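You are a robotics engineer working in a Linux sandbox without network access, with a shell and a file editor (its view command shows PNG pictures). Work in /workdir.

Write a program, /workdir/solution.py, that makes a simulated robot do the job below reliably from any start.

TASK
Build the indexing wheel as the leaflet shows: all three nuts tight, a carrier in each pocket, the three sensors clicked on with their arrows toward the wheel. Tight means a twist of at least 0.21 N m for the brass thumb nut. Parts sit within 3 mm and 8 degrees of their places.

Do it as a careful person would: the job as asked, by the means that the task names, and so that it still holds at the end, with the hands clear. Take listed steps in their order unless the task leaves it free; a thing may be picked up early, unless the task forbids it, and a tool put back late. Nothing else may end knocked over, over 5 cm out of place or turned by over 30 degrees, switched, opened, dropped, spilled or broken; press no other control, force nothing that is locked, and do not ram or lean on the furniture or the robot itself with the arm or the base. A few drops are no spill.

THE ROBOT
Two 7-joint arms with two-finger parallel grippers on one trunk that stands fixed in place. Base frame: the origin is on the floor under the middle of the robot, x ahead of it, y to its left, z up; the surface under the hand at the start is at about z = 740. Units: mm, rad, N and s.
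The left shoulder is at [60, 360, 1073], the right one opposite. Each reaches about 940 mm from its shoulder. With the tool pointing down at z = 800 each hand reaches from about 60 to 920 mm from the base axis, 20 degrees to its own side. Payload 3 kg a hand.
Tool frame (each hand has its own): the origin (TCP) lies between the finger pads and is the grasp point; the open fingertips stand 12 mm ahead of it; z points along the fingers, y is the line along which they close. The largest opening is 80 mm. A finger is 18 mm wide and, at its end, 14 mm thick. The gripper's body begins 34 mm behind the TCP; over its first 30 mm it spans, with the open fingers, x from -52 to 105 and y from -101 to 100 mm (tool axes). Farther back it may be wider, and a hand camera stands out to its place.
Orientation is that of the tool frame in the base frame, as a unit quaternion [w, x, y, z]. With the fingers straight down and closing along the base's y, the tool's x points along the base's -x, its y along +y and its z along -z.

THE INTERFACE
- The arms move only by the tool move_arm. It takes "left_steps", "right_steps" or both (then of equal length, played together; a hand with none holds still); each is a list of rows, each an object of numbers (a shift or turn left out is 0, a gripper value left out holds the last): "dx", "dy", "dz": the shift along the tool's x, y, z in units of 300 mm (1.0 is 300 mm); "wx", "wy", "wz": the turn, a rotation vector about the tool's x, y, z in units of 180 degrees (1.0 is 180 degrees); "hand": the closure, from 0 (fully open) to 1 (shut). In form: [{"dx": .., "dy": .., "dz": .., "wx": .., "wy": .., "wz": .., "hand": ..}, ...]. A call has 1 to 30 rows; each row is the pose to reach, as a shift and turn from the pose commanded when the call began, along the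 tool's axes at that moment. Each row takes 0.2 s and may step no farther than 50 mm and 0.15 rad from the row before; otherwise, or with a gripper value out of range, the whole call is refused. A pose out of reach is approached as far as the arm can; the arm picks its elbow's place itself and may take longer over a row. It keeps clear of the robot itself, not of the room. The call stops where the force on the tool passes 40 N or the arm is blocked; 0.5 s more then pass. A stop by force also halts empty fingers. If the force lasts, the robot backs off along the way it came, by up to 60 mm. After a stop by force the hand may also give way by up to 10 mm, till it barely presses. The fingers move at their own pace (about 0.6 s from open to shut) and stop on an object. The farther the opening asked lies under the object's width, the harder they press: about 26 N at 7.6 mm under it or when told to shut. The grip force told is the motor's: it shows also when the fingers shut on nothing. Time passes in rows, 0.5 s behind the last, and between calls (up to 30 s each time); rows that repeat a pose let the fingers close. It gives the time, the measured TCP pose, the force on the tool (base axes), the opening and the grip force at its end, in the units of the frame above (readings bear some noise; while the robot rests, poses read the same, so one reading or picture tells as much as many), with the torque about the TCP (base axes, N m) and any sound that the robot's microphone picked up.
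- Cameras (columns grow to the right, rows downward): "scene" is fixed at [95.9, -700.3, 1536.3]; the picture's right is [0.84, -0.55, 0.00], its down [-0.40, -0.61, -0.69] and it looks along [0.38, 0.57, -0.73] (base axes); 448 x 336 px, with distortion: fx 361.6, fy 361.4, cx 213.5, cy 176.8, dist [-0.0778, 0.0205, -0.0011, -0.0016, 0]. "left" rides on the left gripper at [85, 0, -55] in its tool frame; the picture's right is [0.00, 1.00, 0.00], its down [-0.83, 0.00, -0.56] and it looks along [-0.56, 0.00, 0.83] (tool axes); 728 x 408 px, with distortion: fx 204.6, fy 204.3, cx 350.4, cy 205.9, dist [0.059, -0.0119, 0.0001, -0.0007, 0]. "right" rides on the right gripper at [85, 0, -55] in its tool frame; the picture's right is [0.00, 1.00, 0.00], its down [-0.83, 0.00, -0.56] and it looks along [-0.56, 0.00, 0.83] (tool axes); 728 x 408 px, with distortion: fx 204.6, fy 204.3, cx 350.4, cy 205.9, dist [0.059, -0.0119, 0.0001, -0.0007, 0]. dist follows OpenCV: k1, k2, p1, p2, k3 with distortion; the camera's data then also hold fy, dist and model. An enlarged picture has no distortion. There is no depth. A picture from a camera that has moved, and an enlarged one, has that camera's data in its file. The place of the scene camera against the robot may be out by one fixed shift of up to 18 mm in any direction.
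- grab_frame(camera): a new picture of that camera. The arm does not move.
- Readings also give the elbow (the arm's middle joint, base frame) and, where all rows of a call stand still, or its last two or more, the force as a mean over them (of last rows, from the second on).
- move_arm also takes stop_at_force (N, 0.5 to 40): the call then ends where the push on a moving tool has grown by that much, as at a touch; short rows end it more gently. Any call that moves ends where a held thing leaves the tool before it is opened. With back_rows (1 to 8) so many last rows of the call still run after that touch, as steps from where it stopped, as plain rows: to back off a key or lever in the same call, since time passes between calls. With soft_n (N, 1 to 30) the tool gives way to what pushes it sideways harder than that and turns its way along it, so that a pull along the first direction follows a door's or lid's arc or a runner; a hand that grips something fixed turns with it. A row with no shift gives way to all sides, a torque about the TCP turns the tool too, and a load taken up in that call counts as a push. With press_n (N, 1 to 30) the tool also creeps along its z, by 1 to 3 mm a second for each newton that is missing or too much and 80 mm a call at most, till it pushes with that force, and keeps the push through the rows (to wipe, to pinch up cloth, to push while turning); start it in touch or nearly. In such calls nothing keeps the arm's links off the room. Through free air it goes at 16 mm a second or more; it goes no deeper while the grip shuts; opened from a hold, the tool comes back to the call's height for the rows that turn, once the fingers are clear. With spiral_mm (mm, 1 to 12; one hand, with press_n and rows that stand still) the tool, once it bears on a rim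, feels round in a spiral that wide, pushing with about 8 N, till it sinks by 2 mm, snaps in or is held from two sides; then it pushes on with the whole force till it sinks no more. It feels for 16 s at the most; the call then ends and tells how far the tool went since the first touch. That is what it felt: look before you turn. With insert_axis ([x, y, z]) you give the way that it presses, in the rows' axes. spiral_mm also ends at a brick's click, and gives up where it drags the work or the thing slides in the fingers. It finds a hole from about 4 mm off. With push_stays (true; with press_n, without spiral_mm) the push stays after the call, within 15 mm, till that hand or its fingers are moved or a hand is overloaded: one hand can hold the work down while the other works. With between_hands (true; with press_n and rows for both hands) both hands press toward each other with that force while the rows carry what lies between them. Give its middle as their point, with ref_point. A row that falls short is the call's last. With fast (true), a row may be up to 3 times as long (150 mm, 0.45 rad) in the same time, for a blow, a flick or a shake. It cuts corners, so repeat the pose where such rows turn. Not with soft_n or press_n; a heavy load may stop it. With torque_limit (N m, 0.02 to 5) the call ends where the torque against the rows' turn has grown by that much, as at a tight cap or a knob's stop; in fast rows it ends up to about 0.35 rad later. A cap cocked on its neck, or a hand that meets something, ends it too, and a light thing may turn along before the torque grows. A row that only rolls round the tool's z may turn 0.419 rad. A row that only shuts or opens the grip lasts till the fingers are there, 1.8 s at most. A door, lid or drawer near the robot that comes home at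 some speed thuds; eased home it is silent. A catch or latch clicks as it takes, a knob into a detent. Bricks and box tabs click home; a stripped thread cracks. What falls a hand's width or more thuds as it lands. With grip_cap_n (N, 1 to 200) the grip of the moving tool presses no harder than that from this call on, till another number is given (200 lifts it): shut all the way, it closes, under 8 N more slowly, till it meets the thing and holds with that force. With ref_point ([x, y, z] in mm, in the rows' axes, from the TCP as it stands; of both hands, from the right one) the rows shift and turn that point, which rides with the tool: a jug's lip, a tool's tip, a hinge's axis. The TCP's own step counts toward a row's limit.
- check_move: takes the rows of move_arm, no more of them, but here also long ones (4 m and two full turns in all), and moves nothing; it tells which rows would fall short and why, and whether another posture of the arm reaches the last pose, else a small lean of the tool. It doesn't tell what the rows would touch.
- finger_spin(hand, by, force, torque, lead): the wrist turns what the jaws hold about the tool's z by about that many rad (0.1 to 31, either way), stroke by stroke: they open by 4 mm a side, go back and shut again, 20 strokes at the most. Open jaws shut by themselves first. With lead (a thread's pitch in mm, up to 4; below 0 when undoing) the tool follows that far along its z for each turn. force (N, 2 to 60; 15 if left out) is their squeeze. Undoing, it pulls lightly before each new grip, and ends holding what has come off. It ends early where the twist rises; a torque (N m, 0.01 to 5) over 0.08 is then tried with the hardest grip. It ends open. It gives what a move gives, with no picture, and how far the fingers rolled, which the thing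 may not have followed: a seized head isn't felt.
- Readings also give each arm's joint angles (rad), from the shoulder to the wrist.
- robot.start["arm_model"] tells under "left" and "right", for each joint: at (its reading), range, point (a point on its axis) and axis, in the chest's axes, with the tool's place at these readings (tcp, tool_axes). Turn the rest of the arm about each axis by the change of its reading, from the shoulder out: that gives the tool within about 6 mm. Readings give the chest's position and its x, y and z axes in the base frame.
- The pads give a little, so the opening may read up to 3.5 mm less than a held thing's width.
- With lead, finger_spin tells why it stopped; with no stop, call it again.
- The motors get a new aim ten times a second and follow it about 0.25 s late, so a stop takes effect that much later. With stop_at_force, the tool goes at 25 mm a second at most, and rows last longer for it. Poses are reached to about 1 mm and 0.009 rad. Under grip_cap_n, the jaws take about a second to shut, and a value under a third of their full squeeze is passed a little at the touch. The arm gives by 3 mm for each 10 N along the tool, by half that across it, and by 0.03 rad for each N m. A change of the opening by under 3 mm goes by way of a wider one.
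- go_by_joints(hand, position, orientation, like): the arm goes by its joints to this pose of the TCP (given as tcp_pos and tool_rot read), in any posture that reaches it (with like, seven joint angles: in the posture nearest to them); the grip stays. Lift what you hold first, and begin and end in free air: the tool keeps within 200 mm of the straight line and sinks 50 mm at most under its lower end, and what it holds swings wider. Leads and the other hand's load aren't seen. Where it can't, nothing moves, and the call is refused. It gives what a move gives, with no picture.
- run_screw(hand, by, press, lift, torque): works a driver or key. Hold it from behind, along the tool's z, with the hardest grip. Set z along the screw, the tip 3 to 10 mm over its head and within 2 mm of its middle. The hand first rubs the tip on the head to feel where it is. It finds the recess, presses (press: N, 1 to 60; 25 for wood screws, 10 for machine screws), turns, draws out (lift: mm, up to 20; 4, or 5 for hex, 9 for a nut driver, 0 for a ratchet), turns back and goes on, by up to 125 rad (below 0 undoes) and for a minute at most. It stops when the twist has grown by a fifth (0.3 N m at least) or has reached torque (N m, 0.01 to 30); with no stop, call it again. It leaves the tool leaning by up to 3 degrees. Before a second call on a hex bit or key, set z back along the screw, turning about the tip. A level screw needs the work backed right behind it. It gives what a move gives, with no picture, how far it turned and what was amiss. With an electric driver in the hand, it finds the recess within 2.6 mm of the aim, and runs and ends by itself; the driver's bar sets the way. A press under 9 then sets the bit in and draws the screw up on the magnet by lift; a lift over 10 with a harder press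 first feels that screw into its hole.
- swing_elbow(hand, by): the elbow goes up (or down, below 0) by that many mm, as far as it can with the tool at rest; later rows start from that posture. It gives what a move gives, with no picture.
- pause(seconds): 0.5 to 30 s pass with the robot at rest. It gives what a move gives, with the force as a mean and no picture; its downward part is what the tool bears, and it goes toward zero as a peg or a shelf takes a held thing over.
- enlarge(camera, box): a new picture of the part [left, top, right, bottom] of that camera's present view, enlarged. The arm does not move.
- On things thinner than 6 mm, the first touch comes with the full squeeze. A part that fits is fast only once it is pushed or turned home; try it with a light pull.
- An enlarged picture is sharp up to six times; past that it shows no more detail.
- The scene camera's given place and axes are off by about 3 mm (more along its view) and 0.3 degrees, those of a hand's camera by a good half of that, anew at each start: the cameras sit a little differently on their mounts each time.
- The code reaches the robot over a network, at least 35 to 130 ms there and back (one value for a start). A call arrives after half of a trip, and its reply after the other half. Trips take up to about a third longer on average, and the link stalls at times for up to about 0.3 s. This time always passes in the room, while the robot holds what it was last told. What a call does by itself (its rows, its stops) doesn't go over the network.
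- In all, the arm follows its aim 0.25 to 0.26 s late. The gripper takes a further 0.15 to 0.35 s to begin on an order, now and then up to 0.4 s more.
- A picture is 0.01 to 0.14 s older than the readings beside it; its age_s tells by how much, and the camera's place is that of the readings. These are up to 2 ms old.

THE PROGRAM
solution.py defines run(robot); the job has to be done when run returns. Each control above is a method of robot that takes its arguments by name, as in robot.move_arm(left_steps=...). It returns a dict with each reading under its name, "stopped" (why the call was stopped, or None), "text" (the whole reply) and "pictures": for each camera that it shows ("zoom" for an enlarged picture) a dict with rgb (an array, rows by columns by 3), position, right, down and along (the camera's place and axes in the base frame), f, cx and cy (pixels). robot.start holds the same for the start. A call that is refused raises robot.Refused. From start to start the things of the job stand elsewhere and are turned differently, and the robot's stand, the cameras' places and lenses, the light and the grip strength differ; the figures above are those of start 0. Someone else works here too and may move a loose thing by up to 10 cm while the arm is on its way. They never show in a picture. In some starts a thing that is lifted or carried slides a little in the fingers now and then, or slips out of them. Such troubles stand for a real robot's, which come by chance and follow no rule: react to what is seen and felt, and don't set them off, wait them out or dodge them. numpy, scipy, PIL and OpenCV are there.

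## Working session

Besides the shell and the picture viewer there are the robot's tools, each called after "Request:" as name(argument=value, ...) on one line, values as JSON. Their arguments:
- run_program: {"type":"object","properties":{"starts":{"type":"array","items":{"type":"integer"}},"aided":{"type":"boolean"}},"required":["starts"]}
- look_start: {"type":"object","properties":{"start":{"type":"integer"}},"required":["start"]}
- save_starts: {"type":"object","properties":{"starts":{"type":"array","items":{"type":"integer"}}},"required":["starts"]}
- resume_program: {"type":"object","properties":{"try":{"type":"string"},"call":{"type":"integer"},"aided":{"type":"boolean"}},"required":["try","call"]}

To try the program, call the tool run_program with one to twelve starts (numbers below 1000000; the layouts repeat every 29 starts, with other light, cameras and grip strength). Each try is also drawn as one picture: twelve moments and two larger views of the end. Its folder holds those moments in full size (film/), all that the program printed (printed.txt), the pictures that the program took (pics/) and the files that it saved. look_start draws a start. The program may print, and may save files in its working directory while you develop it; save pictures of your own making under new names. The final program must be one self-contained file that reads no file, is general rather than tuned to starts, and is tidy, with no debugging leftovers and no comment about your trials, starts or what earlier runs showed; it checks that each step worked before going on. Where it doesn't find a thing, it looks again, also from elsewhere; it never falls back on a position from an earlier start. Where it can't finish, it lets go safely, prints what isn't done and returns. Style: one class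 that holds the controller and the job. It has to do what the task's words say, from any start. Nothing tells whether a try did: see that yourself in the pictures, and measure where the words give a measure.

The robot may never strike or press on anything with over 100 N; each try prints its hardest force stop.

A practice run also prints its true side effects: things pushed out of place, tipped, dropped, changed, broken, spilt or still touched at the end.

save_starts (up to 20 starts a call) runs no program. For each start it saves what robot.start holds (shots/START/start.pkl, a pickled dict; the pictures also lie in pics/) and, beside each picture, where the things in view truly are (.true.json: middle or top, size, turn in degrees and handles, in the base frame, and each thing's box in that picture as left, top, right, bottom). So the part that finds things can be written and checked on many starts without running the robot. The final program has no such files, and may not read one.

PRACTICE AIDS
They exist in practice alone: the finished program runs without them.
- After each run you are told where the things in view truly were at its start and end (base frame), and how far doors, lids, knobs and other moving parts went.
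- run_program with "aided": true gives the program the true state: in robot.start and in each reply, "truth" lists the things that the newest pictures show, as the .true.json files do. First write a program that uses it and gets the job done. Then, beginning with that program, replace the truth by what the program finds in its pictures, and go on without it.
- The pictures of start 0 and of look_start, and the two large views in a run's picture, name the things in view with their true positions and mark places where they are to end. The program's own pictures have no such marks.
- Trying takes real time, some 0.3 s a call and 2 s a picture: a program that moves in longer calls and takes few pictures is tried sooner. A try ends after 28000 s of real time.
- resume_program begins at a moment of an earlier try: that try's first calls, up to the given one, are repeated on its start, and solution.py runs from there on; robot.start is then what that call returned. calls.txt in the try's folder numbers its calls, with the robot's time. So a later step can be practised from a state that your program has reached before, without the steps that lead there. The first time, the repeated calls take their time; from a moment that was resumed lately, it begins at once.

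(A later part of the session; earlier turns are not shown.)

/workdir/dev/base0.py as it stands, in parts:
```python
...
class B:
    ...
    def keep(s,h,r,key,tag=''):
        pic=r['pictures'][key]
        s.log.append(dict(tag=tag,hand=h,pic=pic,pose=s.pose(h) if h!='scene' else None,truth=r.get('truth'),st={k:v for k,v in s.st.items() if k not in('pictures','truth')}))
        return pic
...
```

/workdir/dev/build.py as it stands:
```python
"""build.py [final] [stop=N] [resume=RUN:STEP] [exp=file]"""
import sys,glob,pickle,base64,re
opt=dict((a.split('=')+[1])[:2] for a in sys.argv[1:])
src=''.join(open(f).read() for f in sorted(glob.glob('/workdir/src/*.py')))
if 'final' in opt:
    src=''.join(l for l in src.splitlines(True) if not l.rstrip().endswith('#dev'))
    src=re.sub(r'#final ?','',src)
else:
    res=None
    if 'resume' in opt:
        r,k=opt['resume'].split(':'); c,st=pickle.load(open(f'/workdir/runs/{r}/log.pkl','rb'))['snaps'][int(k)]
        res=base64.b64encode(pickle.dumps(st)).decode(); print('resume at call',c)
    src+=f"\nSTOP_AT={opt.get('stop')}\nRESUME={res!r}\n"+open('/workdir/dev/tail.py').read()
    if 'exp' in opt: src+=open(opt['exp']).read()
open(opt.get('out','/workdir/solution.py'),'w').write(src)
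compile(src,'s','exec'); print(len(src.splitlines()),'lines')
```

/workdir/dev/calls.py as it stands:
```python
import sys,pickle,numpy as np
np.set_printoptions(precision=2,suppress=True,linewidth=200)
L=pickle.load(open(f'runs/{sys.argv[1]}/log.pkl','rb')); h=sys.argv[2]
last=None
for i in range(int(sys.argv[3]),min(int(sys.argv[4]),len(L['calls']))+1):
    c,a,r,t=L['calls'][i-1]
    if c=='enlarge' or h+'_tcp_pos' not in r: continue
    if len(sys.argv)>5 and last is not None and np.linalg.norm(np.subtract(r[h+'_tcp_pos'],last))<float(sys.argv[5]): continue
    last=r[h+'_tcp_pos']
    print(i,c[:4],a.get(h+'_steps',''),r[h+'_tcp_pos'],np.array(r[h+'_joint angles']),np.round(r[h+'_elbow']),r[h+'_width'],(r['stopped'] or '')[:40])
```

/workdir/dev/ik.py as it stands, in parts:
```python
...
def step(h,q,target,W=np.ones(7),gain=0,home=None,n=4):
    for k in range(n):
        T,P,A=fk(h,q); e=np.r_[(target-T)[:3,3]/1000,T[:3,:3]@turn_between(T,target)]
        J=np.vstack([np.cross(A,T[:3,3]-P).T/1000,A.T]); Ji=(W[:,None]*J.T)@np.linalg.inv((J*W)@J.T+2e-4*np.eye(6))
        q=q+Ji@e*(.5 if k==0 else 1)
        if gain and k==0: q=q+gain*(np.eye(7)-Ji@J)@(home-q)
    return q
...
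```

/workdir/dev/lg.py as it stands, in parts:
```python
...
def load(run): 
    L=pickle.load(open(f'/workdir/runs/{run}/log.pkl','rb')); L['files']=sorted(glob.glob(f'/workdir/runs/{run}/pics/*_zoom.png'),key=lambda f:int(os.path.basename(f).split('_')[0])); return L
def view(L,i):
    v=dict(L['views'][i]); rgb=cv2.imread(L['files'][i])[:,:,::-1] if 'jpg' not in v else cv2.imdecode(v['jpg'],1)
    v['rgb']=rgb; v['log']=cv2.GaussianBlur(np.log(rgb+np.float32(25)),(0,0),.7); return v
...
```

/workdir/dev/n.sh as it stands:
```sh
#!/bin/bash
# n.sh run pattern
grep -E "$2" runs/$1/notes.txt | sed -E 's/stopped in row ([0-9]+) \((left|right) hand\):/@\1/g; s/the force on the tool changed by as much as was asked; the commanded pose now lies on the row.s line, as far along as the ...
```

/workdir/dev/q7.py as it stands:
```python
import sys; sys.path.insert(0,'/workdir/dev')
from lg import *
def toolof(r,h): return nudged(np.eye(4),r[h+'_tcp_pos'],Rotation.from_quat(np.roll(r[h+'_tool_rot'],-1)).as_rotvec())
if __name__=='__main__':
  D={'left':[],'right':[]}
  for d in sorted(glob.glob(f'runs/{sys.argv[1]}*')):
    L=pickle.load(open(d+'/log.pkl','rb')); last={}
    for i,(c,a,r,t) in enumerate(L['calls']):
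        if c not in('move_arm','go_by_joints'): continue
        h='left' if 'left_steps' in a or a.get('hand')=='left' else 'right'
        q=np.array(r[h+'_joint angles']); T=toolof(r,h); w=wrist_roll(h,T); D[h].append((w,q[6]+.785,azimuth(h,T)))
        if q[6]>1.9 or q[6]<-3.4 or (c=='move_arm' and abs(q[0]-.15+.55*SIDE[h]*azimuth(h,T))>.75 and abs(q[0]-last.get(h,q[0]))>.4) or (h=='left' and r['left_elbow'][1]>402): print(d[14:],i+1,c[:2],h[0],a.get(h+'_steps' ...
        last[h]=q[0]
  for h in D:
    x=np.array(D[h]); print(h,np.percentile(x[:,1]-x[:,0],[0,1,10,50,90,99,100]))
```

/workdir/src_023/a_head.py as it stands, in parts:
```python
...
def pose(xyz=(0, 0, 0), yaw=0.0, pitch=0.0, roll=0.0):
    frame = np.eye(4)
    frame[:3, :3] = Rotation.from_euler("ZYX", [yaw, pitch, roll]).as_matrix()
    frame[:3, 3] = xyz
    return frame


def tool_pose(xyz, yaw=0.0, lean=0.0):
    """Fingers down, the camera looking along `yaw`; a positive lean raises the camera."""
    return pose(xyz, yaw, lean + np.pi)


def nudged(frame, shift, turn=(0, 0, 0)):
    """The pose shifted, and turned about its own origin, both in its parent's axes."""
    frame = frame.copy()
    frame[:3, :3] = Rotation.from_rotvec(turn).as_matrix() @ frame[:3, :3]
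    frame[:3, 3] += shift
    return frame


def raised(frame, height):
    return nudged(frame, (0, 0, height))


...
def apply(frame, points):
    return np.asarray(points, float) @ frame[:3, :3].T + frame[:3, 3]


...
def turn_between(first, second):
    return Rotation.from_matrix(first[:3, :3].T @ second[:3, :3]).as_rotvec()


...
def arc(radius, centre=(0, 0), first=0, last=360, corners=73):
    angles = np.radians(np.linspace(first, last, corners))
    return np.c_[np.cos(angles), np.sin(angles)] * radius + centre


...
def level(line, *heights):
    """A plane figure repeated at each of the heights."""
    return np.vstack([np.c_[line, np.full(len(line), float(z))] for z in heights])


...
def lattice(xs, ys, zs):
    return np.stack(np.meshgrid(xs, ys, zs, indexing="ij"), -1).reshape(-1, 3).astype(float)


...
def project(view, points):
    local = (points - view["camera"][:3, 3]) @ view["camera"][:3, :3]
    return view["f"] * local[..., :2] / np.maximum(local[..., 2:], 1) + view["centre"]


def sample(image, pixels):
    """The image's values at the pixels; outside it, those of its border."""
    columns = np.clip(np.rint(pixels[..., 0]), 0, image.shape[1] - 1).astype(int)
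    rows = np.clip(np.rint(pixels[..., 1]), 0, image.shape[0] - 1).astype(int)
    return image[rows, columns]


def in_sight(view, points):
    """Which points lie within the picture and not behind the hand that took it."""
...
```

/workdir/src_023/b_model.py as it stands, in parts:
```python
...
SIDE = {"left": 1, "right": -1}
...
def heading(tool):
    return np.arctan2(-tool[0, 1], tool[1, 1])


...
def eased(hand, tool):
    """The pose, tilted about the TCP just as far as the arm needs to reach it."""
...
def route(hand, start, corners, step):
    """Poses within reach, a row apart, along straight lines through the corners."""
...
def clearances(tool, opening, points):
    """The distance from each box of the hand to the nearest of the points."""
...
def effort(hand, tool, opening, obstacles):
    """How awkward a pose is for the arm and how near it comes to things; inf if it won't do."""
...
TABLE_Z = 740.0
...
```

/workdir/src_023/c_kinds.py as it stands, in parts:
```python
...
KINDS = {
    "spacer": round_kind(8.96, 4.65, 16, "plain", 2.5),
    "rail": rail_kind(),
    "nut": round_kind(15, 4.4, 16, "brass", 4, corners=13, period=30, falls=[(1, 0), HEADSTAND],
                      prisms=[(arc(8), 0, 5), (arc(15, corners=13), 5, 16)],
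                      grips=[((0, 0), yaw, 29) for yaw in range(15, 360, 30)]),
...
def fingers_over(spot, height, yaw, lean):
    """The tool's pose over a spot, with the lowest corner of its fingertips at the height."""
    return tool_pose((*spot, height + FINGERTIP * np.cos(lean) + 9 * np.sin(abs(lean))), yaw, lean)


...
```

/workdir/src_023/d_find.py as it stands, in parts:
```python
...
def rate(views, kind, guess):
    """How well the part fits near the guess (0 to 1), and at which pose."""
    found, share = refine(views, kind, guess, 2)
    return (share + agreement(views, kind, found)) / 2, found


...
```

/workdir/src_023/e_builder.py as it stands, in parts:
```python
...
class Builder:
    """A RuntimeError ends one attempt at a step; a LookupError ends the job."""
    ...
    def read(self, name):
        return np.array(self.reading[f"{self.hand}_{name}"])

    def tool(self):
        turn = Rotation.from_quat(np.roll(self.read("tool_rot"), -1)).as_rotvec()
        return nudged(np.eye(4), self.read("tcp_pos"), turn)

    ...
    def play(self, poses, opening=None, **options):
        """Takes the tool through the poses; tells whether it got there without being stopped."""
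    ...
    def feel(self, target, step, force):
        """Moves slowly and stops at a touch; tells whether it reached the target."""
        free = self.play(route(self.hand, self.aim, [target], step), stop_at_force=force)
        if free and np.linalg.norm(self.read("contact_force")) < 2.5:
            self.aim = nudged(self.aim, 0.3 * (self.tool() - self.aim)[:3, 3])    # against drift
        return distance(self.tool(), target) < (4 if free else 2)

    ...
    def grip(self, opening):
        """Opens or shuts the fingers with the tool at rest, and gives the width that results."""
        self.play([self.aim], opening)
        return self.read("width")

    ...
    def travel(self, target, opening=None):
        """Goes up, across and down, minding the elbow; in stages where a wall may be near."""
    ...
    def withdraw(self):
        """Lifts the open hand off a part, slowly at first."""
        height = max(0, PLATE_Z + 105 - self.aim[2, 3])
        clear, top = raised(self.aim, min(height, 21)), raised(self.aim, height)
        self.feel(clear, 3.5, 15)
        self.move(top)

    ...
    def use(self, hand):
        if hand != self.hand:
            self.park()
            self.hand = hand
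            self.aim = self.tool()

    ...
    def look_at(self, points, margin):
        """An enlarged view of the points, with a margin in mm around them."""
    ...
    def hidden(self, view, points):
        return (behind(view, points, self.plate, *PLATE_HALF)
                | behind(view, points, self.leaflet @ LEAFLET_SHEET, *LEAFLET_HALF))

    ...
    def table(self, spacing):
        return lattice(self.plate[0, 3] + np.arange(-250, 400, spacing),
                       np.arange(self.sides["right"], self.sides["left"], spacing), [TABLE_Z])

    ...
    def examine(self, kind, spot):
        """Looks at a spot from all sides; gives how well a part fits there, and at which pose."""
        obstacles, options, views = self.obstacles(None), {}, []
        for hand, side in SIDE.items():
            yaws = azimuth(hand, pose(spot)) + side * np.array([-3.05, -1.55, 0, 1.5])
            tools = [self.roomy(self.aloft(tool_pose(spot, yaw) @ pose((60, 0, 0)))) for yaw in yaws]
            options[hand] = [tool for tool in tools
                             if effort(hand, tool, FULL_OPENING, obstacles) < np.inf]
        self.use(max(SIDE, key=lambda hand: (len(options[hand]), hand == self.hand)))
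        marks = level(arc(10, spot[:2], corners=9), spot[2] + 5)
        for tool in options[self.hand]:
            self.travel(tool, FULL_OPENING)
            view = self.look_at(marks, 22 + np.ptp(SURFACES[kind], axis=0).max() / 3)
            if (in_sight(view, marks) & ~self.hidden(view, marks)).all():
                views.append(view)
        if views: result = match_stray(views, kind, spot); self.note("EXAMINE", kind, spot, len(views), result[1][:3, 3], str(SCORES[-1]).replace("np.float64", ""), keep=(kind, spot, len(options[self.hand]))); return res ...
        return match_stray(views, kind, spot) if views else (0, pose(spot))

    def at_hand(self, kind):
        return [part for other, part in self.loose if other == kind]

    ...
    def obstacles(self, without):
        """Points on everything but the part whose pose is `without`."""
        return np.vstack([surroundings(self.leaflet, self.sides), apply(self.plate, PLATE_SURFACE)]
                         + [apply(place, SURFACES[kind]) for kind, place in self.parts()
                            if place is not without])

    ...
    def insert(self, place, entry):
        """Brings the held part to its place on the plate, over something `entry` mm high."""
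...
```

```bash
cd /workdir && for s in 14 16 18 23 24 27; do echo == $s; dev/n.sh 023_start$s '#1[3-6] (above|lower|SPIRAL|miss|inspect|AGAIN)' 125 | grep -B2 -A2 SPIRAL; done | sed 's/the [a-z]* tool went since the first touch//' | head -70
```

```text
== 14
c878 v119 #13 above [ 1.05 -0.6 0.55]
c880 v119 #13 lower [ 1.15 -0.6 20.55] [0. 0.2 0.9] @3 TOUCH
c881 v119 #13 SPIRAL [ 1.15 -1.7 -0.45] [-0.5 -0.4 0.6] : [0.1, -1.1, -21.0] | @2 it
c884 v120 #13 miss [ 0.82 -0.3 1.17] [-3.34 0.28]
c889 v121 #13 inspect [ 0.72 -0.5 ] -0.00 0.71
--
c935 v131 #15 above [-0.42 0.59 0.1 ]
c936 v131 #15 lower [-0.22 0.69 30.5 ] [ 0.1 0.3 -0.5] @5 TOUCH
c937 v131 #15 SPIRAL [-0.32 -0.01 0.2 ] [ 0.5 0.4 -0.3] : [-0.2, -0.7, -20.5] | @2 i
c940 v132 #15 miss [-0.27 -0.05 1.36] [0.43 1.3 ]
c945 v133 #15 inspect [-0.52 0.14] -0.00 0.78
== 16
c726 v107 #13 above [-0.22 -0.11 0.93]
c728 v107 #13 lower [ 0.28 0.39 20.73] [ 0.4 -0.9 0.1] @4 TOUCH
c729 v107 #13 SPIRAL [ 1.78 -1.61 0.13] [-0.4 0.8 1.1] : [1.8, -1.9, -20.5] | @2 it 
c732 v108 #13 miss [-0.65 0.13 0.77] [10.31 -0.24]
c737 v109 #13 inspect [0.04 0.19] 0.00 0.71
c755 v113 #14 above [ 0.18 0.53 -1.62]
c757 v113 #14 lower [ 0.08 -0.17 20.08] [ 0.1 -0.5 0.2] @4 TOUCH
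c758 v113 #14 SPIRAL [ 2.58 0.53 -0.52] [-2.5 -1. 6.7] : [2.6, 1.0, -4.0]
c761 v114 #14 miss [-0.89 -0.62 0.75] [-1.39 7.87]
c766 v115 #14 inspect [-0.47 -0.47] 0.00 0.62
== 18
c731 v110 #14 above [-0.13 0.09 -0.18]
c733 v110 #14 lower [ 0.57 -0.01 20.22] [ 0.4 -0.1 -0.4] @4 TOUCH
c734 v110 #14 SPIRAL [ 2.27 1.39 -0.38] [-0.6 0.7 0.8] : [1.5, 1.2, -20.4] | @2 it s
c737 v111 #14 miss [-0.03 0.09 1.47] [0.87 0.43]
c742 v112 #14 inspect [-0.53 0.5 ] 0.00 0.81
c760 v116 #15 above [ 0.56 -0.26 -0.13]
c762 v116 #15 lower [ 0.26 0.44 20.17] [-1.1 -0.1 -0.2] @4 TOUCH
c763 v116 #15 SPIRAL [-0.34 -1.46 -0.33] [0.1 0.5 0.3] : [-0.5, -2.2, -20.0] | @2 it
c766 v117 #15 miss [ 0.28 -0.97 1.24] [-4.76 9.83]
c771 v118 #15 inspect [1.08 0.33] -0.00 0.76
== 23
c700 v104 #13 above [-0.07 0.25 -0. ]
c701 v104 #13 lower [-0.07 0.45 30.1 ] [-0.2 -0.6 0.2] @7 TOUCH
c702 v104 #13 SPIRAL [ 0.53 -0.85 19.5 ] [ 0.3 0.2 -0.3] : [-0.3, -0.7, -10.3] | sto
c705 v105 #13 miss [ 0.69 0.32 19.94] [-3.36 -9.56]
c705 v105 #13 AGAIN
c715 v107 #13 above [0.32 1.04 0.37]
c716 v107 #13 lower [ 0.42 0.54 29.57] [-0.2 0.1 -1.8] @7 TOUCH
c717 v107 #13 SPIRAL [ 2.32 -2.76 -0.73] [ 0. -0.6 0. ] : [1.5, -3.3, -20.4] | stops
c720 v108 #13 miss [ 0.02 0.28 -0.08] [ 5.18 -2.15]
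c725 v109 #13 inspect [0.25 0.22] -0.00 0.79
== 24
c823 v110 #13 above [-0.14 -0.42 0.22]
c825 v110 #13 lower [ 0.06 0.28 20.12] [ 1.2 -0.4 -0.6] @3 TOUCH
c826 v110 #13 SPIRAL [ 0.06 -0.92 -0.58] [0.5 0. 1.1] : [-0.4, -1.1, -20.4] | @2 it 
c829 v111 #13 miss [0.31 0.12 0.59] [0.33 7.62]
c834 v112 #13 inspect [-0.41 -0.75] 0.00 0.75
c856 v116 #14 above [0.24 0.11 0.01]
c858 v116 #14 lower [ 1.04 -0.59 20.41] [ 1.5 0.6 -0.2] @4 TOUCH
c859 v116 #14 SPIRAL [0.34 0.31 0.51] [-0.4 -0.2 1.2] : [-0.6, 0.9, -19.7] | @2 it s
c862 v117 #14 miss [-0.29 0. 1.93] [19.38 5.04]
c867 v118 #14 inspect [-0.83 0.87] 0.00 0.81
c885 v122 #15 above [-0.57 0.52 0.27]
c887 v122 #15 lower [0.43 0.42 4.07] [-0.5 -0.2 -0.7] @8 TOUCH
c888 v122 #15 SPIRAL [1.23 0.62 0.17] [-0.3 0.1 6.6] : [1.0, 0.1, -3.7]
c891 v123 #15 miss [-0.46 -0.94 0.82] [10.64 -3.46]
c896 v124 #15 inspect [-0.65 1.43] 0.00 0.76
== 27
c740 v113 #13 above [ 0.21 0.37 -0.45]
c741 v113 #13 lower [ 0.41 1.17 31.35] [-0.4 0. -0.6] @4 TOUCH
c742 v113 #13 SPIRAL [ 0.01 -0.13 20.35] [-0.4 -1.7 0.7] : [-0.6, -1.3, -10.9] | @2 
c745 v114 #13 miss [ 0.24 0.17 21.5 ] [ -4.66 -12.54]
c745 v114 #13 AGAIN
c755 v116 #13 above [ 0.95 -0.09 -1.64]
c757 v116 #13 lower [ 0.35 0.11 20.46] [-0.5 -0.2 0.1] @4 TOUCH
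c758 v116 #13 SPIRAL [ 3.05 -1.39 -0.34] [-0.4 0.2 0.2] : [2.6, -1.6, -20.7] | @2 it
```

```bash
cd /workdir && dev/n.sh 023_start19 '#1 (plan|pick|grip|hold|TROU)'; python3 dev/calls.py 023_start19 left 111 115;  dev/n.sh 023_start24 '#5 ' | cut -c1-130; python3 - <<'EOF'
import pickle
L=pickle.load(open('/workdir/runs/023_start25/log.pkl','rb'))
for i,(c,a,r,t) in enumerate(L['calls']):
    if 'passed its limit' in str(r['stopped']): print(i+1,c,a,t[:100],r['left_tcp_pos'],r['right_tcp_pos'],r['left_width'],L['calls'][i-1][2]['left_width'])
EOF
python3 dev/lg.py 2 1 023_start19 0 023_start17 22 023_start28 19 20
```

```text
c105 v28 #1 plan spacer right 6.93 0.52 0.79
c111 v29 #1 pick spacer right [313.79 -34.74] [0.37 0.11] 0.97
c114 v29 #1 grip 0.00 17.92 [-0.16 0.83 -0.3 ]
c115 v29 #1 TROUBLE the fingers missed the spacer [314. -33.8 754.2]
c121 v30 #1 plan spacer right 6.69 2.36 0.79
c125 v31 #1 pick spacer right [280.25 48.31] [-0.68 -0.69] 1.00
c128 v31 #1 grip 17.00 17.92 [-0.47 0.28 0.4 ]
c130 v32 #1 hold [ 0.13 0.08 -0.22] [-2.13 1.02 -0. ] 0.98
c138 v34 #1 hold [-0.18 0. 0.15] [-1.25 -0.66 0. ] 0.96
c143 v35 #1 hold [ 0.1 0.01 -0.07] [0.3 2.47 0. ] 0.77
112 move  [659.8, 349.0, 1219.2] [ 0.14  0.13 -0.13  1.52  0.02  1.49  0.  ] [ 183.  352. 1374.] 24.1 
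113 move  [660.1, 349.3, 1219.0] [ 0.14  0.13 -0.13  1.52  0.02  1.49  0.  ] [ 183.  352. 1374.] 24.1 
114 move  [660.1, 349.3, 1219.1] [ 0.14  0.13 -0.13  1.52  0.02  1.49  0.  ] [ 183.  352. 1374.] 24.1 
115 move  [660.1, 349.3, 1219.1] [ 0.14  0.13 -0.13  1.52  0.02  1.49  0.  ] [ 183.  352. 1374.] 24.1 
c216 v52 #5 plan rail right 12.35 0.18 3.14
c222 v53 #5 pick rail right [ 355.68 -282.24] [1.19 0.06] 0.98
c225 v53 #5 grip 22.60 22 [ 1.32 -1.53 -1.1 ]
c227 v54 #5 hold [ 0.1 0.54 -0.16] [-0.54 1.68 -0.01] 0.99
c232 v55 #5 replate [0.74 0.08] -0.66 0.75 0.80
c236 v56 #5 hold [ 0.1 0.03 -0.1 ] [-1.75 0.69 -2.24] 0.98
c237 v56 #5 above [ 1.3 -1. -1.1]
c238 v56 #5 lower [ 1.1 -0.9 17. ] [-0.4 0.3 0.8] @6 TOUCH
c240 v57 #5 hold [ 0.52 -0.06 -0.5 ] [12.67 62.04 -1.64] 1.00
c240 v57 #5 miss [ 0.86 1.8 17.51] [ 11.39 -67.95]
c240 v57 #5 AGAIN
c245 v58 #5 replate [0.57 0.4 ] 0.15 0.69 0.71
c249 v59 #5 hold [-0.16 -0.06 0.21] [ 4.96 -2. -2.86] 0.98
c250 v59 #5 above [ 0.16 -0.32 -0.08]
c251 v59 #5 lower [ 1.06 0.38 17.22] [ 0.9 -0.3 -0.7] @7 TOUCH
c253 v60 #5 hold [ 0.44 -0.06 -0.33] [13.01 62.4 -2.56] 1.00
c253 v60 #5 miss [-0.41 1.49 17.53] [ 10.59 -68.56]
c253 v60 #5 AGAIN
c258 v61 #5 replate [ 0.67 -0.24] -1.25 0.72 0.81
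c262 v62 #5 hold [-0. -0.01 0.03] [ 1.52 -0.12 -1.06] 1.00
c263 v62 #5 above [ 0.88 0.26 -0.85]
c265 v62 #5 lower [-0.02 -0.04 0.05] [-0.1 1.4 1.5] None
c267 v63 #5 hold [-0.1 -0.02 0.12] [ 0.88 -1.3 -0.78] 0.87
c267 v63 #5 miss [-0.4 0.27 -0.26] [ 9.8 -7.07]
c272 v64 #5 inspect [ 0.76 -0.29] -0.00 0.94
1018 move_arm {'right_steps': 15, 'stop_at_force': 4} stops so far: 1, the hardest at 40 N | stopped in row 15 (right hand): the force on the tool passed  [659.4, 349.9, 1219.7] [435.7, -349.5, 754.7] 35.4 35.4
```

View /workdir/v/a.png

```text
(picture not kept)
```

```bash
cd /workdir
cat > dev/c2.py <<'EOF'
import sys,time; sys.path.insert(0,'/workdir/dev')
from lg import *
out=[]
for d in sorted(glob.glob('runs/018*')+glob.glob('runs/023*')):
    L=load(d[5:]); S=L['snaps'][0][1]; b=Builder.__new__(Builder); vars(b).update(S)
    if d.endswith('023_start28'): b.loose+=[('wheel',pose((549,231,740),np.radians(-88))),('wheel',pose((599,402,740),np.radians(-172)))]
    n=int([x for x in L['notes'] if ' stock ' in x][0].split()[1][1:])
    for cal,idx in (((1,2,3,4,5,6),(7,8,9,10,11)),((12,13,14,15,16,17),(18,19,20,21,22))):
        pts=apply(b.plate,lattice(range(-100,101,10),range(-90,91,10),[0])); vs=[view(L,i+n-22) for i in cal]
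        white=np.median(np.vstack([sample(v['log'],project(v,pts[in_sight(v,pts)])) for v in vs])@np.array([[1,-1,0],[0,-1,1],[1/3]*3]).T,axis=0)
        for i in idx:
            v=view(L,i+n-22); T=b.table(12); T=T[in_sight(v,T)&~b.hidden(v,T)]; M=np.array([[1,-1,0],[0,-1,1],[1/3]*3]).T
            tab=np.median(sample(v['log'],project(v,T))@M,axis=0); med=np.median((v['log'][::4,::4]@M).reshape(-1,3),axis=0)
            for k,p in b.loose:
                f=apply(p,KINDS[k]['face'])
                if (in_sight(v,f)&~b.hidden(v,f)).all(): out.append((d[5:],i,k,np.median(sample(v['log'],project(v,f))@M,axis=0),tab,white,med))
pickle.dump(out,open('/tmp/tones.pkl','wb'))
EOF
python3 dev/c2.py; python3 - <<'EOF'
import pickle,numpy as np
np.set_printoptions(precision=2,suppress=True,linewidth=200)
O=pickle.load(open('/tmp/tones.pkl','rb'))
P=lambda a:np.percentile(a,[0,3,50,97,100],axis=0).T
print('table',*P([o[4] for o in O])); print('white',*P([o[5] for o in O])); print('tab-white',*P([o[4]-o[5] for o in O])); print('med-tab',*P([o[6]-o[4] for o in O]))
for name,f in (('raw',lambda o:o[3]-(0,0,o[6][2])),('-table',lambda o:o[3]-o[4]),('-white',lambda o:o[3]-o[5])):
    print(name)
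    for k in sorted({o[2] for o in O}): print(f'  {k:8}',*P([f(o) for o in O if o[2]==k]))
EOF
```

```text
table [0.01 0.03 0.11 0.19 0.25] [-0.14 -0.14 -0.07  0.01  0.04] [4.61 4.72 4.97 5.27 5.39]
white [-0.02 -0.02  0.07  0.14  0.21] [-0.03 -0.01  0.04  0.1   0.12] [4.88 4.9  5.11 5.35 5.42]
tab-white [0.03 0.04 0.04 0.05 0.06] [-0.14 -0.13 -0.11 -0.06 -0.06] [-0.37 -0.33 -0.13 -0.03  0.05]
med-tab [-0.02 -0.01 -0.01 -0.    0.  ] [0.   0.01 0.02 0.13 0.14] [-0.21 -0.18  0.02  0.08  0.1 ]
raw
  carrier  [-0.02 -0.    0.08  0.14  0.21] [-0.01  0.    0.06  0.14  0.19] [0.08 0.11 0.36 0.51 0.55]
  collar   [-0.07 -0.01  0.06  0.12  0.17] [-0.05 -0.03  0.03  0.1   0.14] [-0.33 -0.3  -0.04  0.67  0.76]
  nut      [-0.02 -0.    0.23  0.32  0.4 ] [-0.75 -0.72 -0.6  -0.01  0.  ] [-0.46 -0.44 -0.13  0.68  0.8 ]
  rail     [-0.06 -0.04  0.04  0.11  0.18] [-0.05 -0.03  0.04  0.13  0.21] [-0.94 -0.88 -0.59 -0.14 -0.06]
  ring     [-0.85 -0.83 -0.64 -0.34 -0.29] [-0.52 -0.51 -0.42 -0.3  -0.23] [-0.75 -0.6  -0.31 -0.06  0.04]
  scanner  [-0.05 -0.01  0.06  0.13  0.18] [0.02 0.08 0.2  0.32 0.34] [-0.86 -0.68 -0.47 -0.11 -0.08]
  sensor   [0.47 0.56 0.74 0.84 0.94] [-0.65 -0.6  -0.45 -0.18 -0.08] [-0.64 -0.59 -0.34  0.    0.09]
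  spacer   [-0.04 -0.03  0.05  0.12  0.2 ] [-0.03 -0.02  0.03  0.1   0.16] [0.04 0.19 0.49 0.64 0.71]
  wheel    [0.07 0.09 0.18 0.3  0.32] [0.28 0.31 0.38 0.47 0.48] [-0.39 -0.34 -0.13  0.41  0.43]
-table
  carrier  [-0.11 -0.08 -0.04 -0.02 -0.02] [-0.01  0.05  0.11  0.15  0.17] [0.04 0.14 0.36 0.5  0.6 ]
  collar   [-0.19 -0.13 -0.05 -0.03 -0.02] [0.06 0.07 0.12 0.17 0.17] [-0.28 -0.26 -0.07  0.67  0.79]
  nut      [-0.17 -0.13  0.13  0.16  0.17] [-0.66 -0.63 -0.53  0.05  0.13] [-0.51 -0.41 -0.2   0.69  0.82]
  rail     [-0.09 -0.09 -0.07 -0.05 -0.04] [0.03 0.04 0.11 0.18 0.25] [-0.97 -0.89 -0.62 -0.1  -0.04]
  ring     [-0.95 -0.9  -0.76 -0.5  -0.45] [-0.45 -0.44 -0.34 -0.22 -0.18] [-0.66 -0.6  -0.36 -0.05  0.02]
  scanner  [-0.08 -0.08 -0.06 -0.03 -0.02] [0.1  0.13 0.26 0.35 0.38] [-0.81 -0.68 -0.45 -0.06 -0.05]
  sensor   [0.39 0.43 0.64 0.7  0.7 ] [-0.6  -0.52 -0.39 -0.15 -0.12] [-0.67 -0.6  -0.35  0.03  0.11]
  spacer   [-0.12 -0.1  -0.05 -0.04 -0.03] [-0.01  0.02  0.11  0.14  0.16] [0.09 0.2  0.45 0.58 0.62]
  wheel    [0.04 0.05 0.07 0.08 0.09] [0.3  0.44 0.47 0.49 0.5 ] [-0.33 -0.29 -0.1   0.46  0.5 ]
-white
  carrier  [-0.06 -0.04  0.01  0.03  0.03] [-0.09 -0.04  0.03  0.08  0.1 ] [-0.13 -0.02  0.22  0.4   0.45]
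  collar   [-0.16 -0.09 -0.01  0.01  0.02] [-0.07 -0.04 -0.01  0.04  0.05] [-0.59 -0.47 -0.21  0.52  0.57]
  nut      [-0.12 -0.08  0.18  0.2   0.22] [-0.75 -0.73 -0.65 -0.04 -0.  ] [-0.7  -0.59 -0.33  0.53  0.61]
  rail     [-0.04 -0.03 -0.02 -0.01 -0.  ] [-0.04 -0.03  0.    0.09  0.16] [-1.09 -1.04 -0.78 -0.26 -0.2 ]
  ring     [-0.91 -0.85 -0.72 -0.46 -0.41] [-0.55 -0.53 -0.46 -0.35 -0.3 ] [-0.98 -0.74 -0.48 -0.16 -0.13]
  scanner  [-0.03 -0.02 -0.01  0.01  0.02] [0.04 0.06 0.17 0.25 0.27] [-0.98 -0.91 -0.64 -0.21 -0.17]
  sensor   [0.44 0.48 0.69 0.74 0.75] [-0.67 -0.62 -0.47 -0.22 -0.2 ] [-0.8  -0.77 -0.51 -0.11 -0.06]
  spacer   [-0.08 -0.06 -0.01 -0.    0.01] [-0.1  -0.08 -0.    0.04  0.06] [-0.23  0.02  0.33  0.46  0.5 ]
  wheel    [0.08 0.09 0.11 0.12 0.12] [0.17 0.31 0.35 0.37 0.38] [-0.65 -0.57 -0.26  0.18  0.24]
```

```bash
cd /workdir && cat > dev/p3.py <<'EOF'
import sys,time; sys.path.insert(0,'/workdir/dev')
from ik import *
import lg
for z in (756,890):
  q=np.array([0,.3,0,2.3,0,.6,0.]); o=[]
  for r in range(350,800,50):
    for k in range(8): q=step('left',q,eased('left',tool_pose((60+r,360,z))))
    o.append((r,round(q[5],2)))
  print(z,*[f'{a}:{b}' for a,b in o])
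S=load('023_start19')['snaps'][5][1]; b=Builder.__new__(Builder); vars(b).update(S); part=b.at_hand('rail')[0]; obs=b.obstacles(part); obs=obs[np.linalg.norm(obs[:,:2]-part[:2,3],axis=1)<350]
print(part[:3,3],b.leaflet[:2,3])
for ang in (-35,-30,-24,-12,0,12,24,30,35):
  spot=arc(81,(-81,0),ang,ang,1)[0]
  for skew in (0,15,30,45):
    best=[]
    for yaw in (-90,90):
      for lean in np.arange(-4,5)*.15:
        T=part@fingers_over(spot,3,np.radians(ang+yaw+np.sign(ang+.1)*skew),lean); g=clearances(T,34,obs)
        best.append((round(g.min(),1),g.argmin(),yaw,round(lean,2),[round(effort(h,T,34,obs),1) for h in SIDE]))
    print(ang,skew,str(sorted(best,reverse=True)[:2]+[min(best,key=lambda x:min(x[4]))]).replace('np.float64','').replace('np.int64','').replace('(','').replace(')',''))
EOF
python3 dev/p3.py; python3 - <<'EOF'
import pickle,numpy as np
for s in (14,16,18):
  L=pickle.load(open(f'/workdir/runs/023_start{s}/log.pkl','rb'))
  for n in L['notes']:
    if '#4 replate' in n or '#5 replate' in n or '#0 replate' in n or '#9 replate' in n:
        r=L['calls'][int(n.split()[0][1:])-2][2]; print(n[:24],r['left_contact_force'],r['right_contact_force'])
EOF
```

```text
756 350:0.0 400:0.1 450:0.19 500:0.28 550:0.38 600:0.48 650:0.58 700:0.71 750:0.86
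890 350:0.48 400:0.5 450:0.53 500:0.58 550:0.64 600:0.72 650:0.8 700:0.9 750:1.03
[648.46  18.64 740.  ] [707.    67.93]
-35 0 [0.0, 4, 90, 0.6, [inf, inf], 0.0, 4, 90, 0.45, [inf, inf], 0.0, 4, -90, -0.6, [inf, inf]]
-35 15 [1.1, 4, 90, 0.15, [inf, inf], 0.0, 7, -90, -0.15, [inf, inf], 0.0, 4, -90, -0.6, [inf, inf]]
-35 30 [0.6, 7, 90, 0.15, [inf, inf], 0.0, 7, 90, 0.0, [inf, inf], 0.0, 4, -90, -0.6, [inf, inf]]
-35 45 [8.9, 7, -90, 0.15, [5.5, 5.6], 8.9, 7, -90, 0.0, [3.9, 4.1], 8.9, 7, -90, 0.0, [3.9, 4.1]]
-30 0 [0.0, 4, 90, 0.45, [inf, inf], 0.0, 4, 90, 0.3, [inf, inf], 0.0, 2, -90, -0.6, [inf, inf]]
-30 15 [0.0, 4, 90, 0.6, [inf, inf], 0.0, 4, 90, 0.45, [inf, inf], 0.0, 4, -90, -0.6, [inf, inf]]
-30 30 [0.0, 7, 90, 0.0, [inf, inf], 0.0, 7, 90, -0.15, [inf, inf], 0.0, 4, -90, -0.6, [inf, inf]]
-30 45 [3.8, 7, -90, -0.15, [12.4, 12.3], 2.3, 7, -90, 0.3, [13.4, inf], 3.8, 7, -90, -0.15, [12.4, 12.3]]
-24 0 [0.0, 4, 90, -0.15, [inf, inf], 0.0, 4, 90, -0.3, [inf, inf], 0.0, 2, -90, -0.6, [inf, inf]]
-24 15 [0.0, 4, 90, 0.15, [inf, inf], 0.0, 4, 90, 0.0, [inf, inf], 0.0, 2, -90, -0.6, [inf, inf]]
-24 30 [0.0, 8, -90, -0.15, [inf, inf], 0.0, 7, 90, 0.0, [inf, inf], 0.0, 4, -90, -0.6, [inf, inf]]
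-24 45 [0.0, 8, 90, -0.45, [inf, inf], 0.0, 8, -90, -0.15, [inf, inf], 0.0, 4, -90, -0.6, [inf, inf]]
-12 0 [0.0, 3, 90, 0.6, [inf, inf], 0.0, 3, 90, 0.45, [inf, inf], 0.0, 2, -90, -0.6, [inf, inf]]
-12 15 [0.0, 3, 90, 0.6, [inf, inf], 0.0, 3, 90, 0.45, [inf, inf], 0.0, 2, -90, -0.6, [inf, inf]]
-12 30 [0.0, 4, 90, -0.15, [inf, inf], 0.0, 4, 90, -0.3, [inf, inf], 0.0, 2, -90, -0.6, [inf, inf]]
-12 45 [0.0, 8, -90, 0.0, [inf, inf], 0.0, 7, 90, -0.3, [inf, inf], 0.0, 2, -90, -0.6, [inf, inf]]
0 0 [0.0, 3, 90, 0.6, [inf, inf], 0.0, 3, 90, 0.45, [inf, inf], 0.0, 2, -90, -0.6, [inf, inf]]
0 15 [0.0, 3, 90, 0.6, [inf, inf], 0.0, 3, 90, 0.45, [inf, inf], 0.0, 2, -90, -0.6, [inf, inf]]
0 30 [0.0, 3, 90, 0.6, [inf, inf], 0.0, 3, 90, 0.45, [inf, inf], 0.0, 2, -90, -0.6, [inf, inf]]
0 45 [0.0, 4, 90, 0.6, [inf, inf], 0.0, 4, 90, 0.45, [inf, inf], 0.0, 4, -90, -0.6, [inf, inf]]
12 0 [0.0, 3, 90, 0.6, [inf, inf], 0.0, 3, 90, 0.45, [inf, inf], 0.0, 2, -90, -0.6, [inf, inf]]
12 15 [0.0, 3, 90, 0.6, [inf, inf], 0.0, 3, 90, 0.45, [inf, inf], 0.0, 2, -90, -0.6, [inf, inf]]
12 30 [0.0, 4, 90, 0.6, [inf, inf], 0.0, 4, 90, 0.45, [inf, inf], 0.0, 4, -90, -0.6, [inf, inf]]
12 45 [0.0, 8, 90, 0.0, [inf, inf], 0.0, 7, 90, 0.3, [inf, inf], 0.0, 4, -90, -0.6, [inf, inf]]
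24 0 [0.0, 4, 90, 0.6, [inf, inf], 0.0, 4, 90, 0.45, [inf, inf], 0.0, 4, -90, -0.6, [inf, inf]]
24 15 [0.0, 4, 90, 0.6, [inf, inf], 0.0, 4, 90, 0.45, [inf, inf], 0.0, 4, -90, -0.6, [inf, inf]]
24 30 [1.2, 6, -90, 0.0, [19.6, 19.1], 0.0, 8, 90, -0.15, [inf, inf], 1.2, 6, -90, 0.0, [19.6, 19.1]]
24 45 [0.0, 8, 90, -0.15, [inf, inf], 0.0, 7, 90, 0.3, [inf, inf], 0.0, 4, -90, -0.6, [inf, inf]]
30 0 [0.0, 4, 90, 0.6, [inf, inf], 0.0, 4, 90, 0.45, [inf, inf], 0.0, 4, -90, -0.6, [inf, inf]]
30 15 [0.0, 4, 90, 0.6, [inf, inf], 0.0, 4, 90, 0.45, [inf, inf], 0.0, 4, -90, -0.6, [inf, inf]]
30 30 [0.0, 7, 90, 0.15, [inf, inf], 0.0, 7, 90, 0.0, [inf, inf], 0.0, 4, -90, -0.6, [inf, inf]]
30 45 [4.1, 4, 90, -0.15, [12.5, 12.9], 3.5, 7, 90, 0.3, [12.0, 12.7], 3.5, 7, 90, 0.3, [12.0, 12.7]]
35 0 [0.0, 4, 90, 0.6, [inf, inf], 0.0, 4, 90, 0.45, [inf, inf], 0.0, 4, -90, -0.6, [inf, inf]]
35 15 [0.0, 4, 90, 0.6, [inf, inf], 0.0, 4, 90, 0.45, [inf, inf], 0.0, 4, -90, -0.6, [inf, inf]]
35 30 [1.2, 4, -90, 0.15, [16.7, 16.8], 0.0, 7, 90, 0.15, [inf, inf], 1.2, 4, -90, 0.15, [16.7, 16.8]]
35 45 [10.2, 7, 90, 0.15, [4.8, 5.0], 10.2, 7, 90, 0.0, [3.6, 3.6], 10.2, 7, 90, 0.0, [3.6, 3.6]]
c91 v25 t146 #0 replate  [-0.6, -0.2, 0.8] [0.2, -0.6, -0.3]
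c229 v52 t338 #4 replate [0.6, -0.4, -0.6] [0.1, -0.3, 0.8]
c286 v61 t426 #5 replate [-0.2, 0.6, -0.2] [-0.3, 0.1, 0.0]
c537 v85 t794 #9 replate [0.0, -0.1, -1.4] [-0.2, -0.1, 0.0]
c91 v25 t139 #0 replate  [-0.1, 0.1, -0.5] [-1.5, -0.4, 0.1]
c211 v49 t292 #4 replate [-0.3, -1.4, -0.3] [0.5, 0.0, 0.4]
c264 v58 t365 #5 replate [-0.2, -0.1, -0.1] [0.1, -0.1, 0.4]
c522 v82 t712 #9 replate [0.1, 0.0, -1.2] [-0.8, -0.3, -0.4]
c96 v25 t147 #0 replate  [-0.9, 0.3, 0.1] [0.4, 0.4, 0.1]
c212 v49 t296 #4 replate [0.4, 0.5, 0.3] [-1.1, -0.2, 0.3]
c241 v55 t332 #5 replate [-0.6, 0.5, 0.7] [0.9, -0.2, -0.4]
c495 v79 t696 #9 replate [-0.7, -0.8, -1.1] [-0.5, -0.3, 0.4]
```

```bash
cd /workdir
cat > dev/x8.py <<'EOF'

def EXPERIMENT(b):
    part=b.at_hand('rail')[0]; b.use('right')
    for depth,dy in ((1,-40),(0,-40),(2,-40)):
        obs=b.obstacles(part)
        tools=[part@fingers_over(s[:2],10,np.radians(y),0) for s in KINDS['rail']['face'] for y in range(0,360,15)]
        cost=lambda T:max(effort('right',nudged(T,(0,d,0)),0,obs) for d in (0,dy/2,dy))
        T=min(tools,key=cost); print('cost',cost(T),T[:3,3],heading(T))
        if cost(T)==np.inf: break
        b.travel(raised(T,55),0); b.feel(raised(T,5),4,6); b.feel(raised(T,-3),0.8,3)
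        print('touch',b.tool()[:3,3],b.read('contact_force'),b.reading['stopped'])
        b.play([b.aim]*3+route(b.hand,b.aim,[nudged(b.aim,(0,dy,0))],4),press_n=(3,5,9)[depth])
        print('drag',b.tool()[:3,3],b.read('contact_force'),b.reading['stopped'])
        b.withdraw(); b.grip(80)
        v=b.look_at(level(arc(80,part[:2,3]+(0,dy/2),corners=9),TABLE_Z),5)
        sc,found=max((rate([v],'rail',nudged(part,(0,d,0))) for d in np.linspace(0,dy,14)),key=lambda o:o[0])
        print('moved',(found-part)[:2,3],turn_between(part,found)[2],sc); part[:]=found
EOF
python3 dev/build.py resume=023_start19:5 exp=dev/x8.py
```

```text
resume at call 268
1524 lines
```

Request:
resume_program(try="023_start19", call=268)

```text
start 19: the program ran to its end; ended at 369 s after 0 calls; force stops 0; side effects: none; picture: runs/024_start19/film.png
truly, at the start (base frame, mm): white spacer middle [565.0, -207.0, 748.0], turned -89.0 degrees; white spacer middle [460.0, 355.0, 748.0], turned -90.0 degrees; white spacer middle [314.0, -35.0, 748.0], turned 10.0 degrees; white spacer middle [390.0, 464.0, 748.0], turned 172.0 degrees; curved guide rail middle [445.0, -440.0, 745.0], turned 64.0 degrees; curved guide rail middle [656.0, 18.0, 745.0], turned 179.0 degrees; green thrust ring middle [326.0, 25.0, 745.0], turned 168.0 degrees; purple star wheel middle [583.0, 215.0, 748.0], turned -60.0 degrees; purple star wheel middle [582.0, 410.0, 748.0], turned -76.0 degrees; steel clamp collar middle [300.0, 372.0, 744.0], turned -121.0 degrees; white test carrier middle [514.0, -280.0, 763.0], turned -137.0 degrees; white test carrier middle [390.0, -191.0, 763.0], turned 177.0 degrees; white test carrier middle [465.0, -210.0, 763.0], turned -167.0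 degrees; white test carrier middle [648.0, -162.0, 763.0], turned -132.0 degrees; brass thumb nut middle [550.0, -440.0, 748.0], turned 94.0 degrees; brass thumb nut middle [447.0, 225.0, 748.0], turned -118.0 degrees
truly, at the end (base frame, mm): white spacer middle [546.0, -47.0, 794.0], turned -61.0 degrees; white spacer middle [546.0, 87.0, 794.0], turned -67.0 degrees; white spacer middle [453.0, -46.0, 794.0], turned -53.0 degrees; white spacer middle [454.0, 86.0, 794.0], turned 56.0 degrees; curved guide rail middle [500.0, 94.0, 807.0], turned 90.0 degrees; curved guide rail middle [656.0, 18.0, 745.0], turned 179.0 degrees; green thrust ring middle [326.0, 25.0, 745.0], turned 168.0 degrees; purple star wheel middle [583.0, 215.0, 748.0], turned -60.0 degrees; purple star wheel middle [582.0, 410.0, 748.0], turned -76.0 degrees; steel clamp collar middle [300.0, 372.0, 744.0], turned -121.0 degrees; white test carrier middle [514.0, -280.0, 763.0], turned -137.0 degrees; white test carrier middle [390.0, -191.0, 763.0], turned 177.0 degrees; white test carrier middle [465.0, -210.0, 763.0], turned -167.0 degrees; white test carrier middle [648.0, -162.0, 763.0], turned -132.0 degrees; brass thumb nut middle [550.0, -440.0, 748.0], turned 94.0 degrees; brass thumb nut middle [447.0, 225.0, 748.0], turned -118.0 degrees
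cost inf [657.75  55.3  762.  ] 3.1290050616593357
fitted 5 sim 369 real 0 []
```

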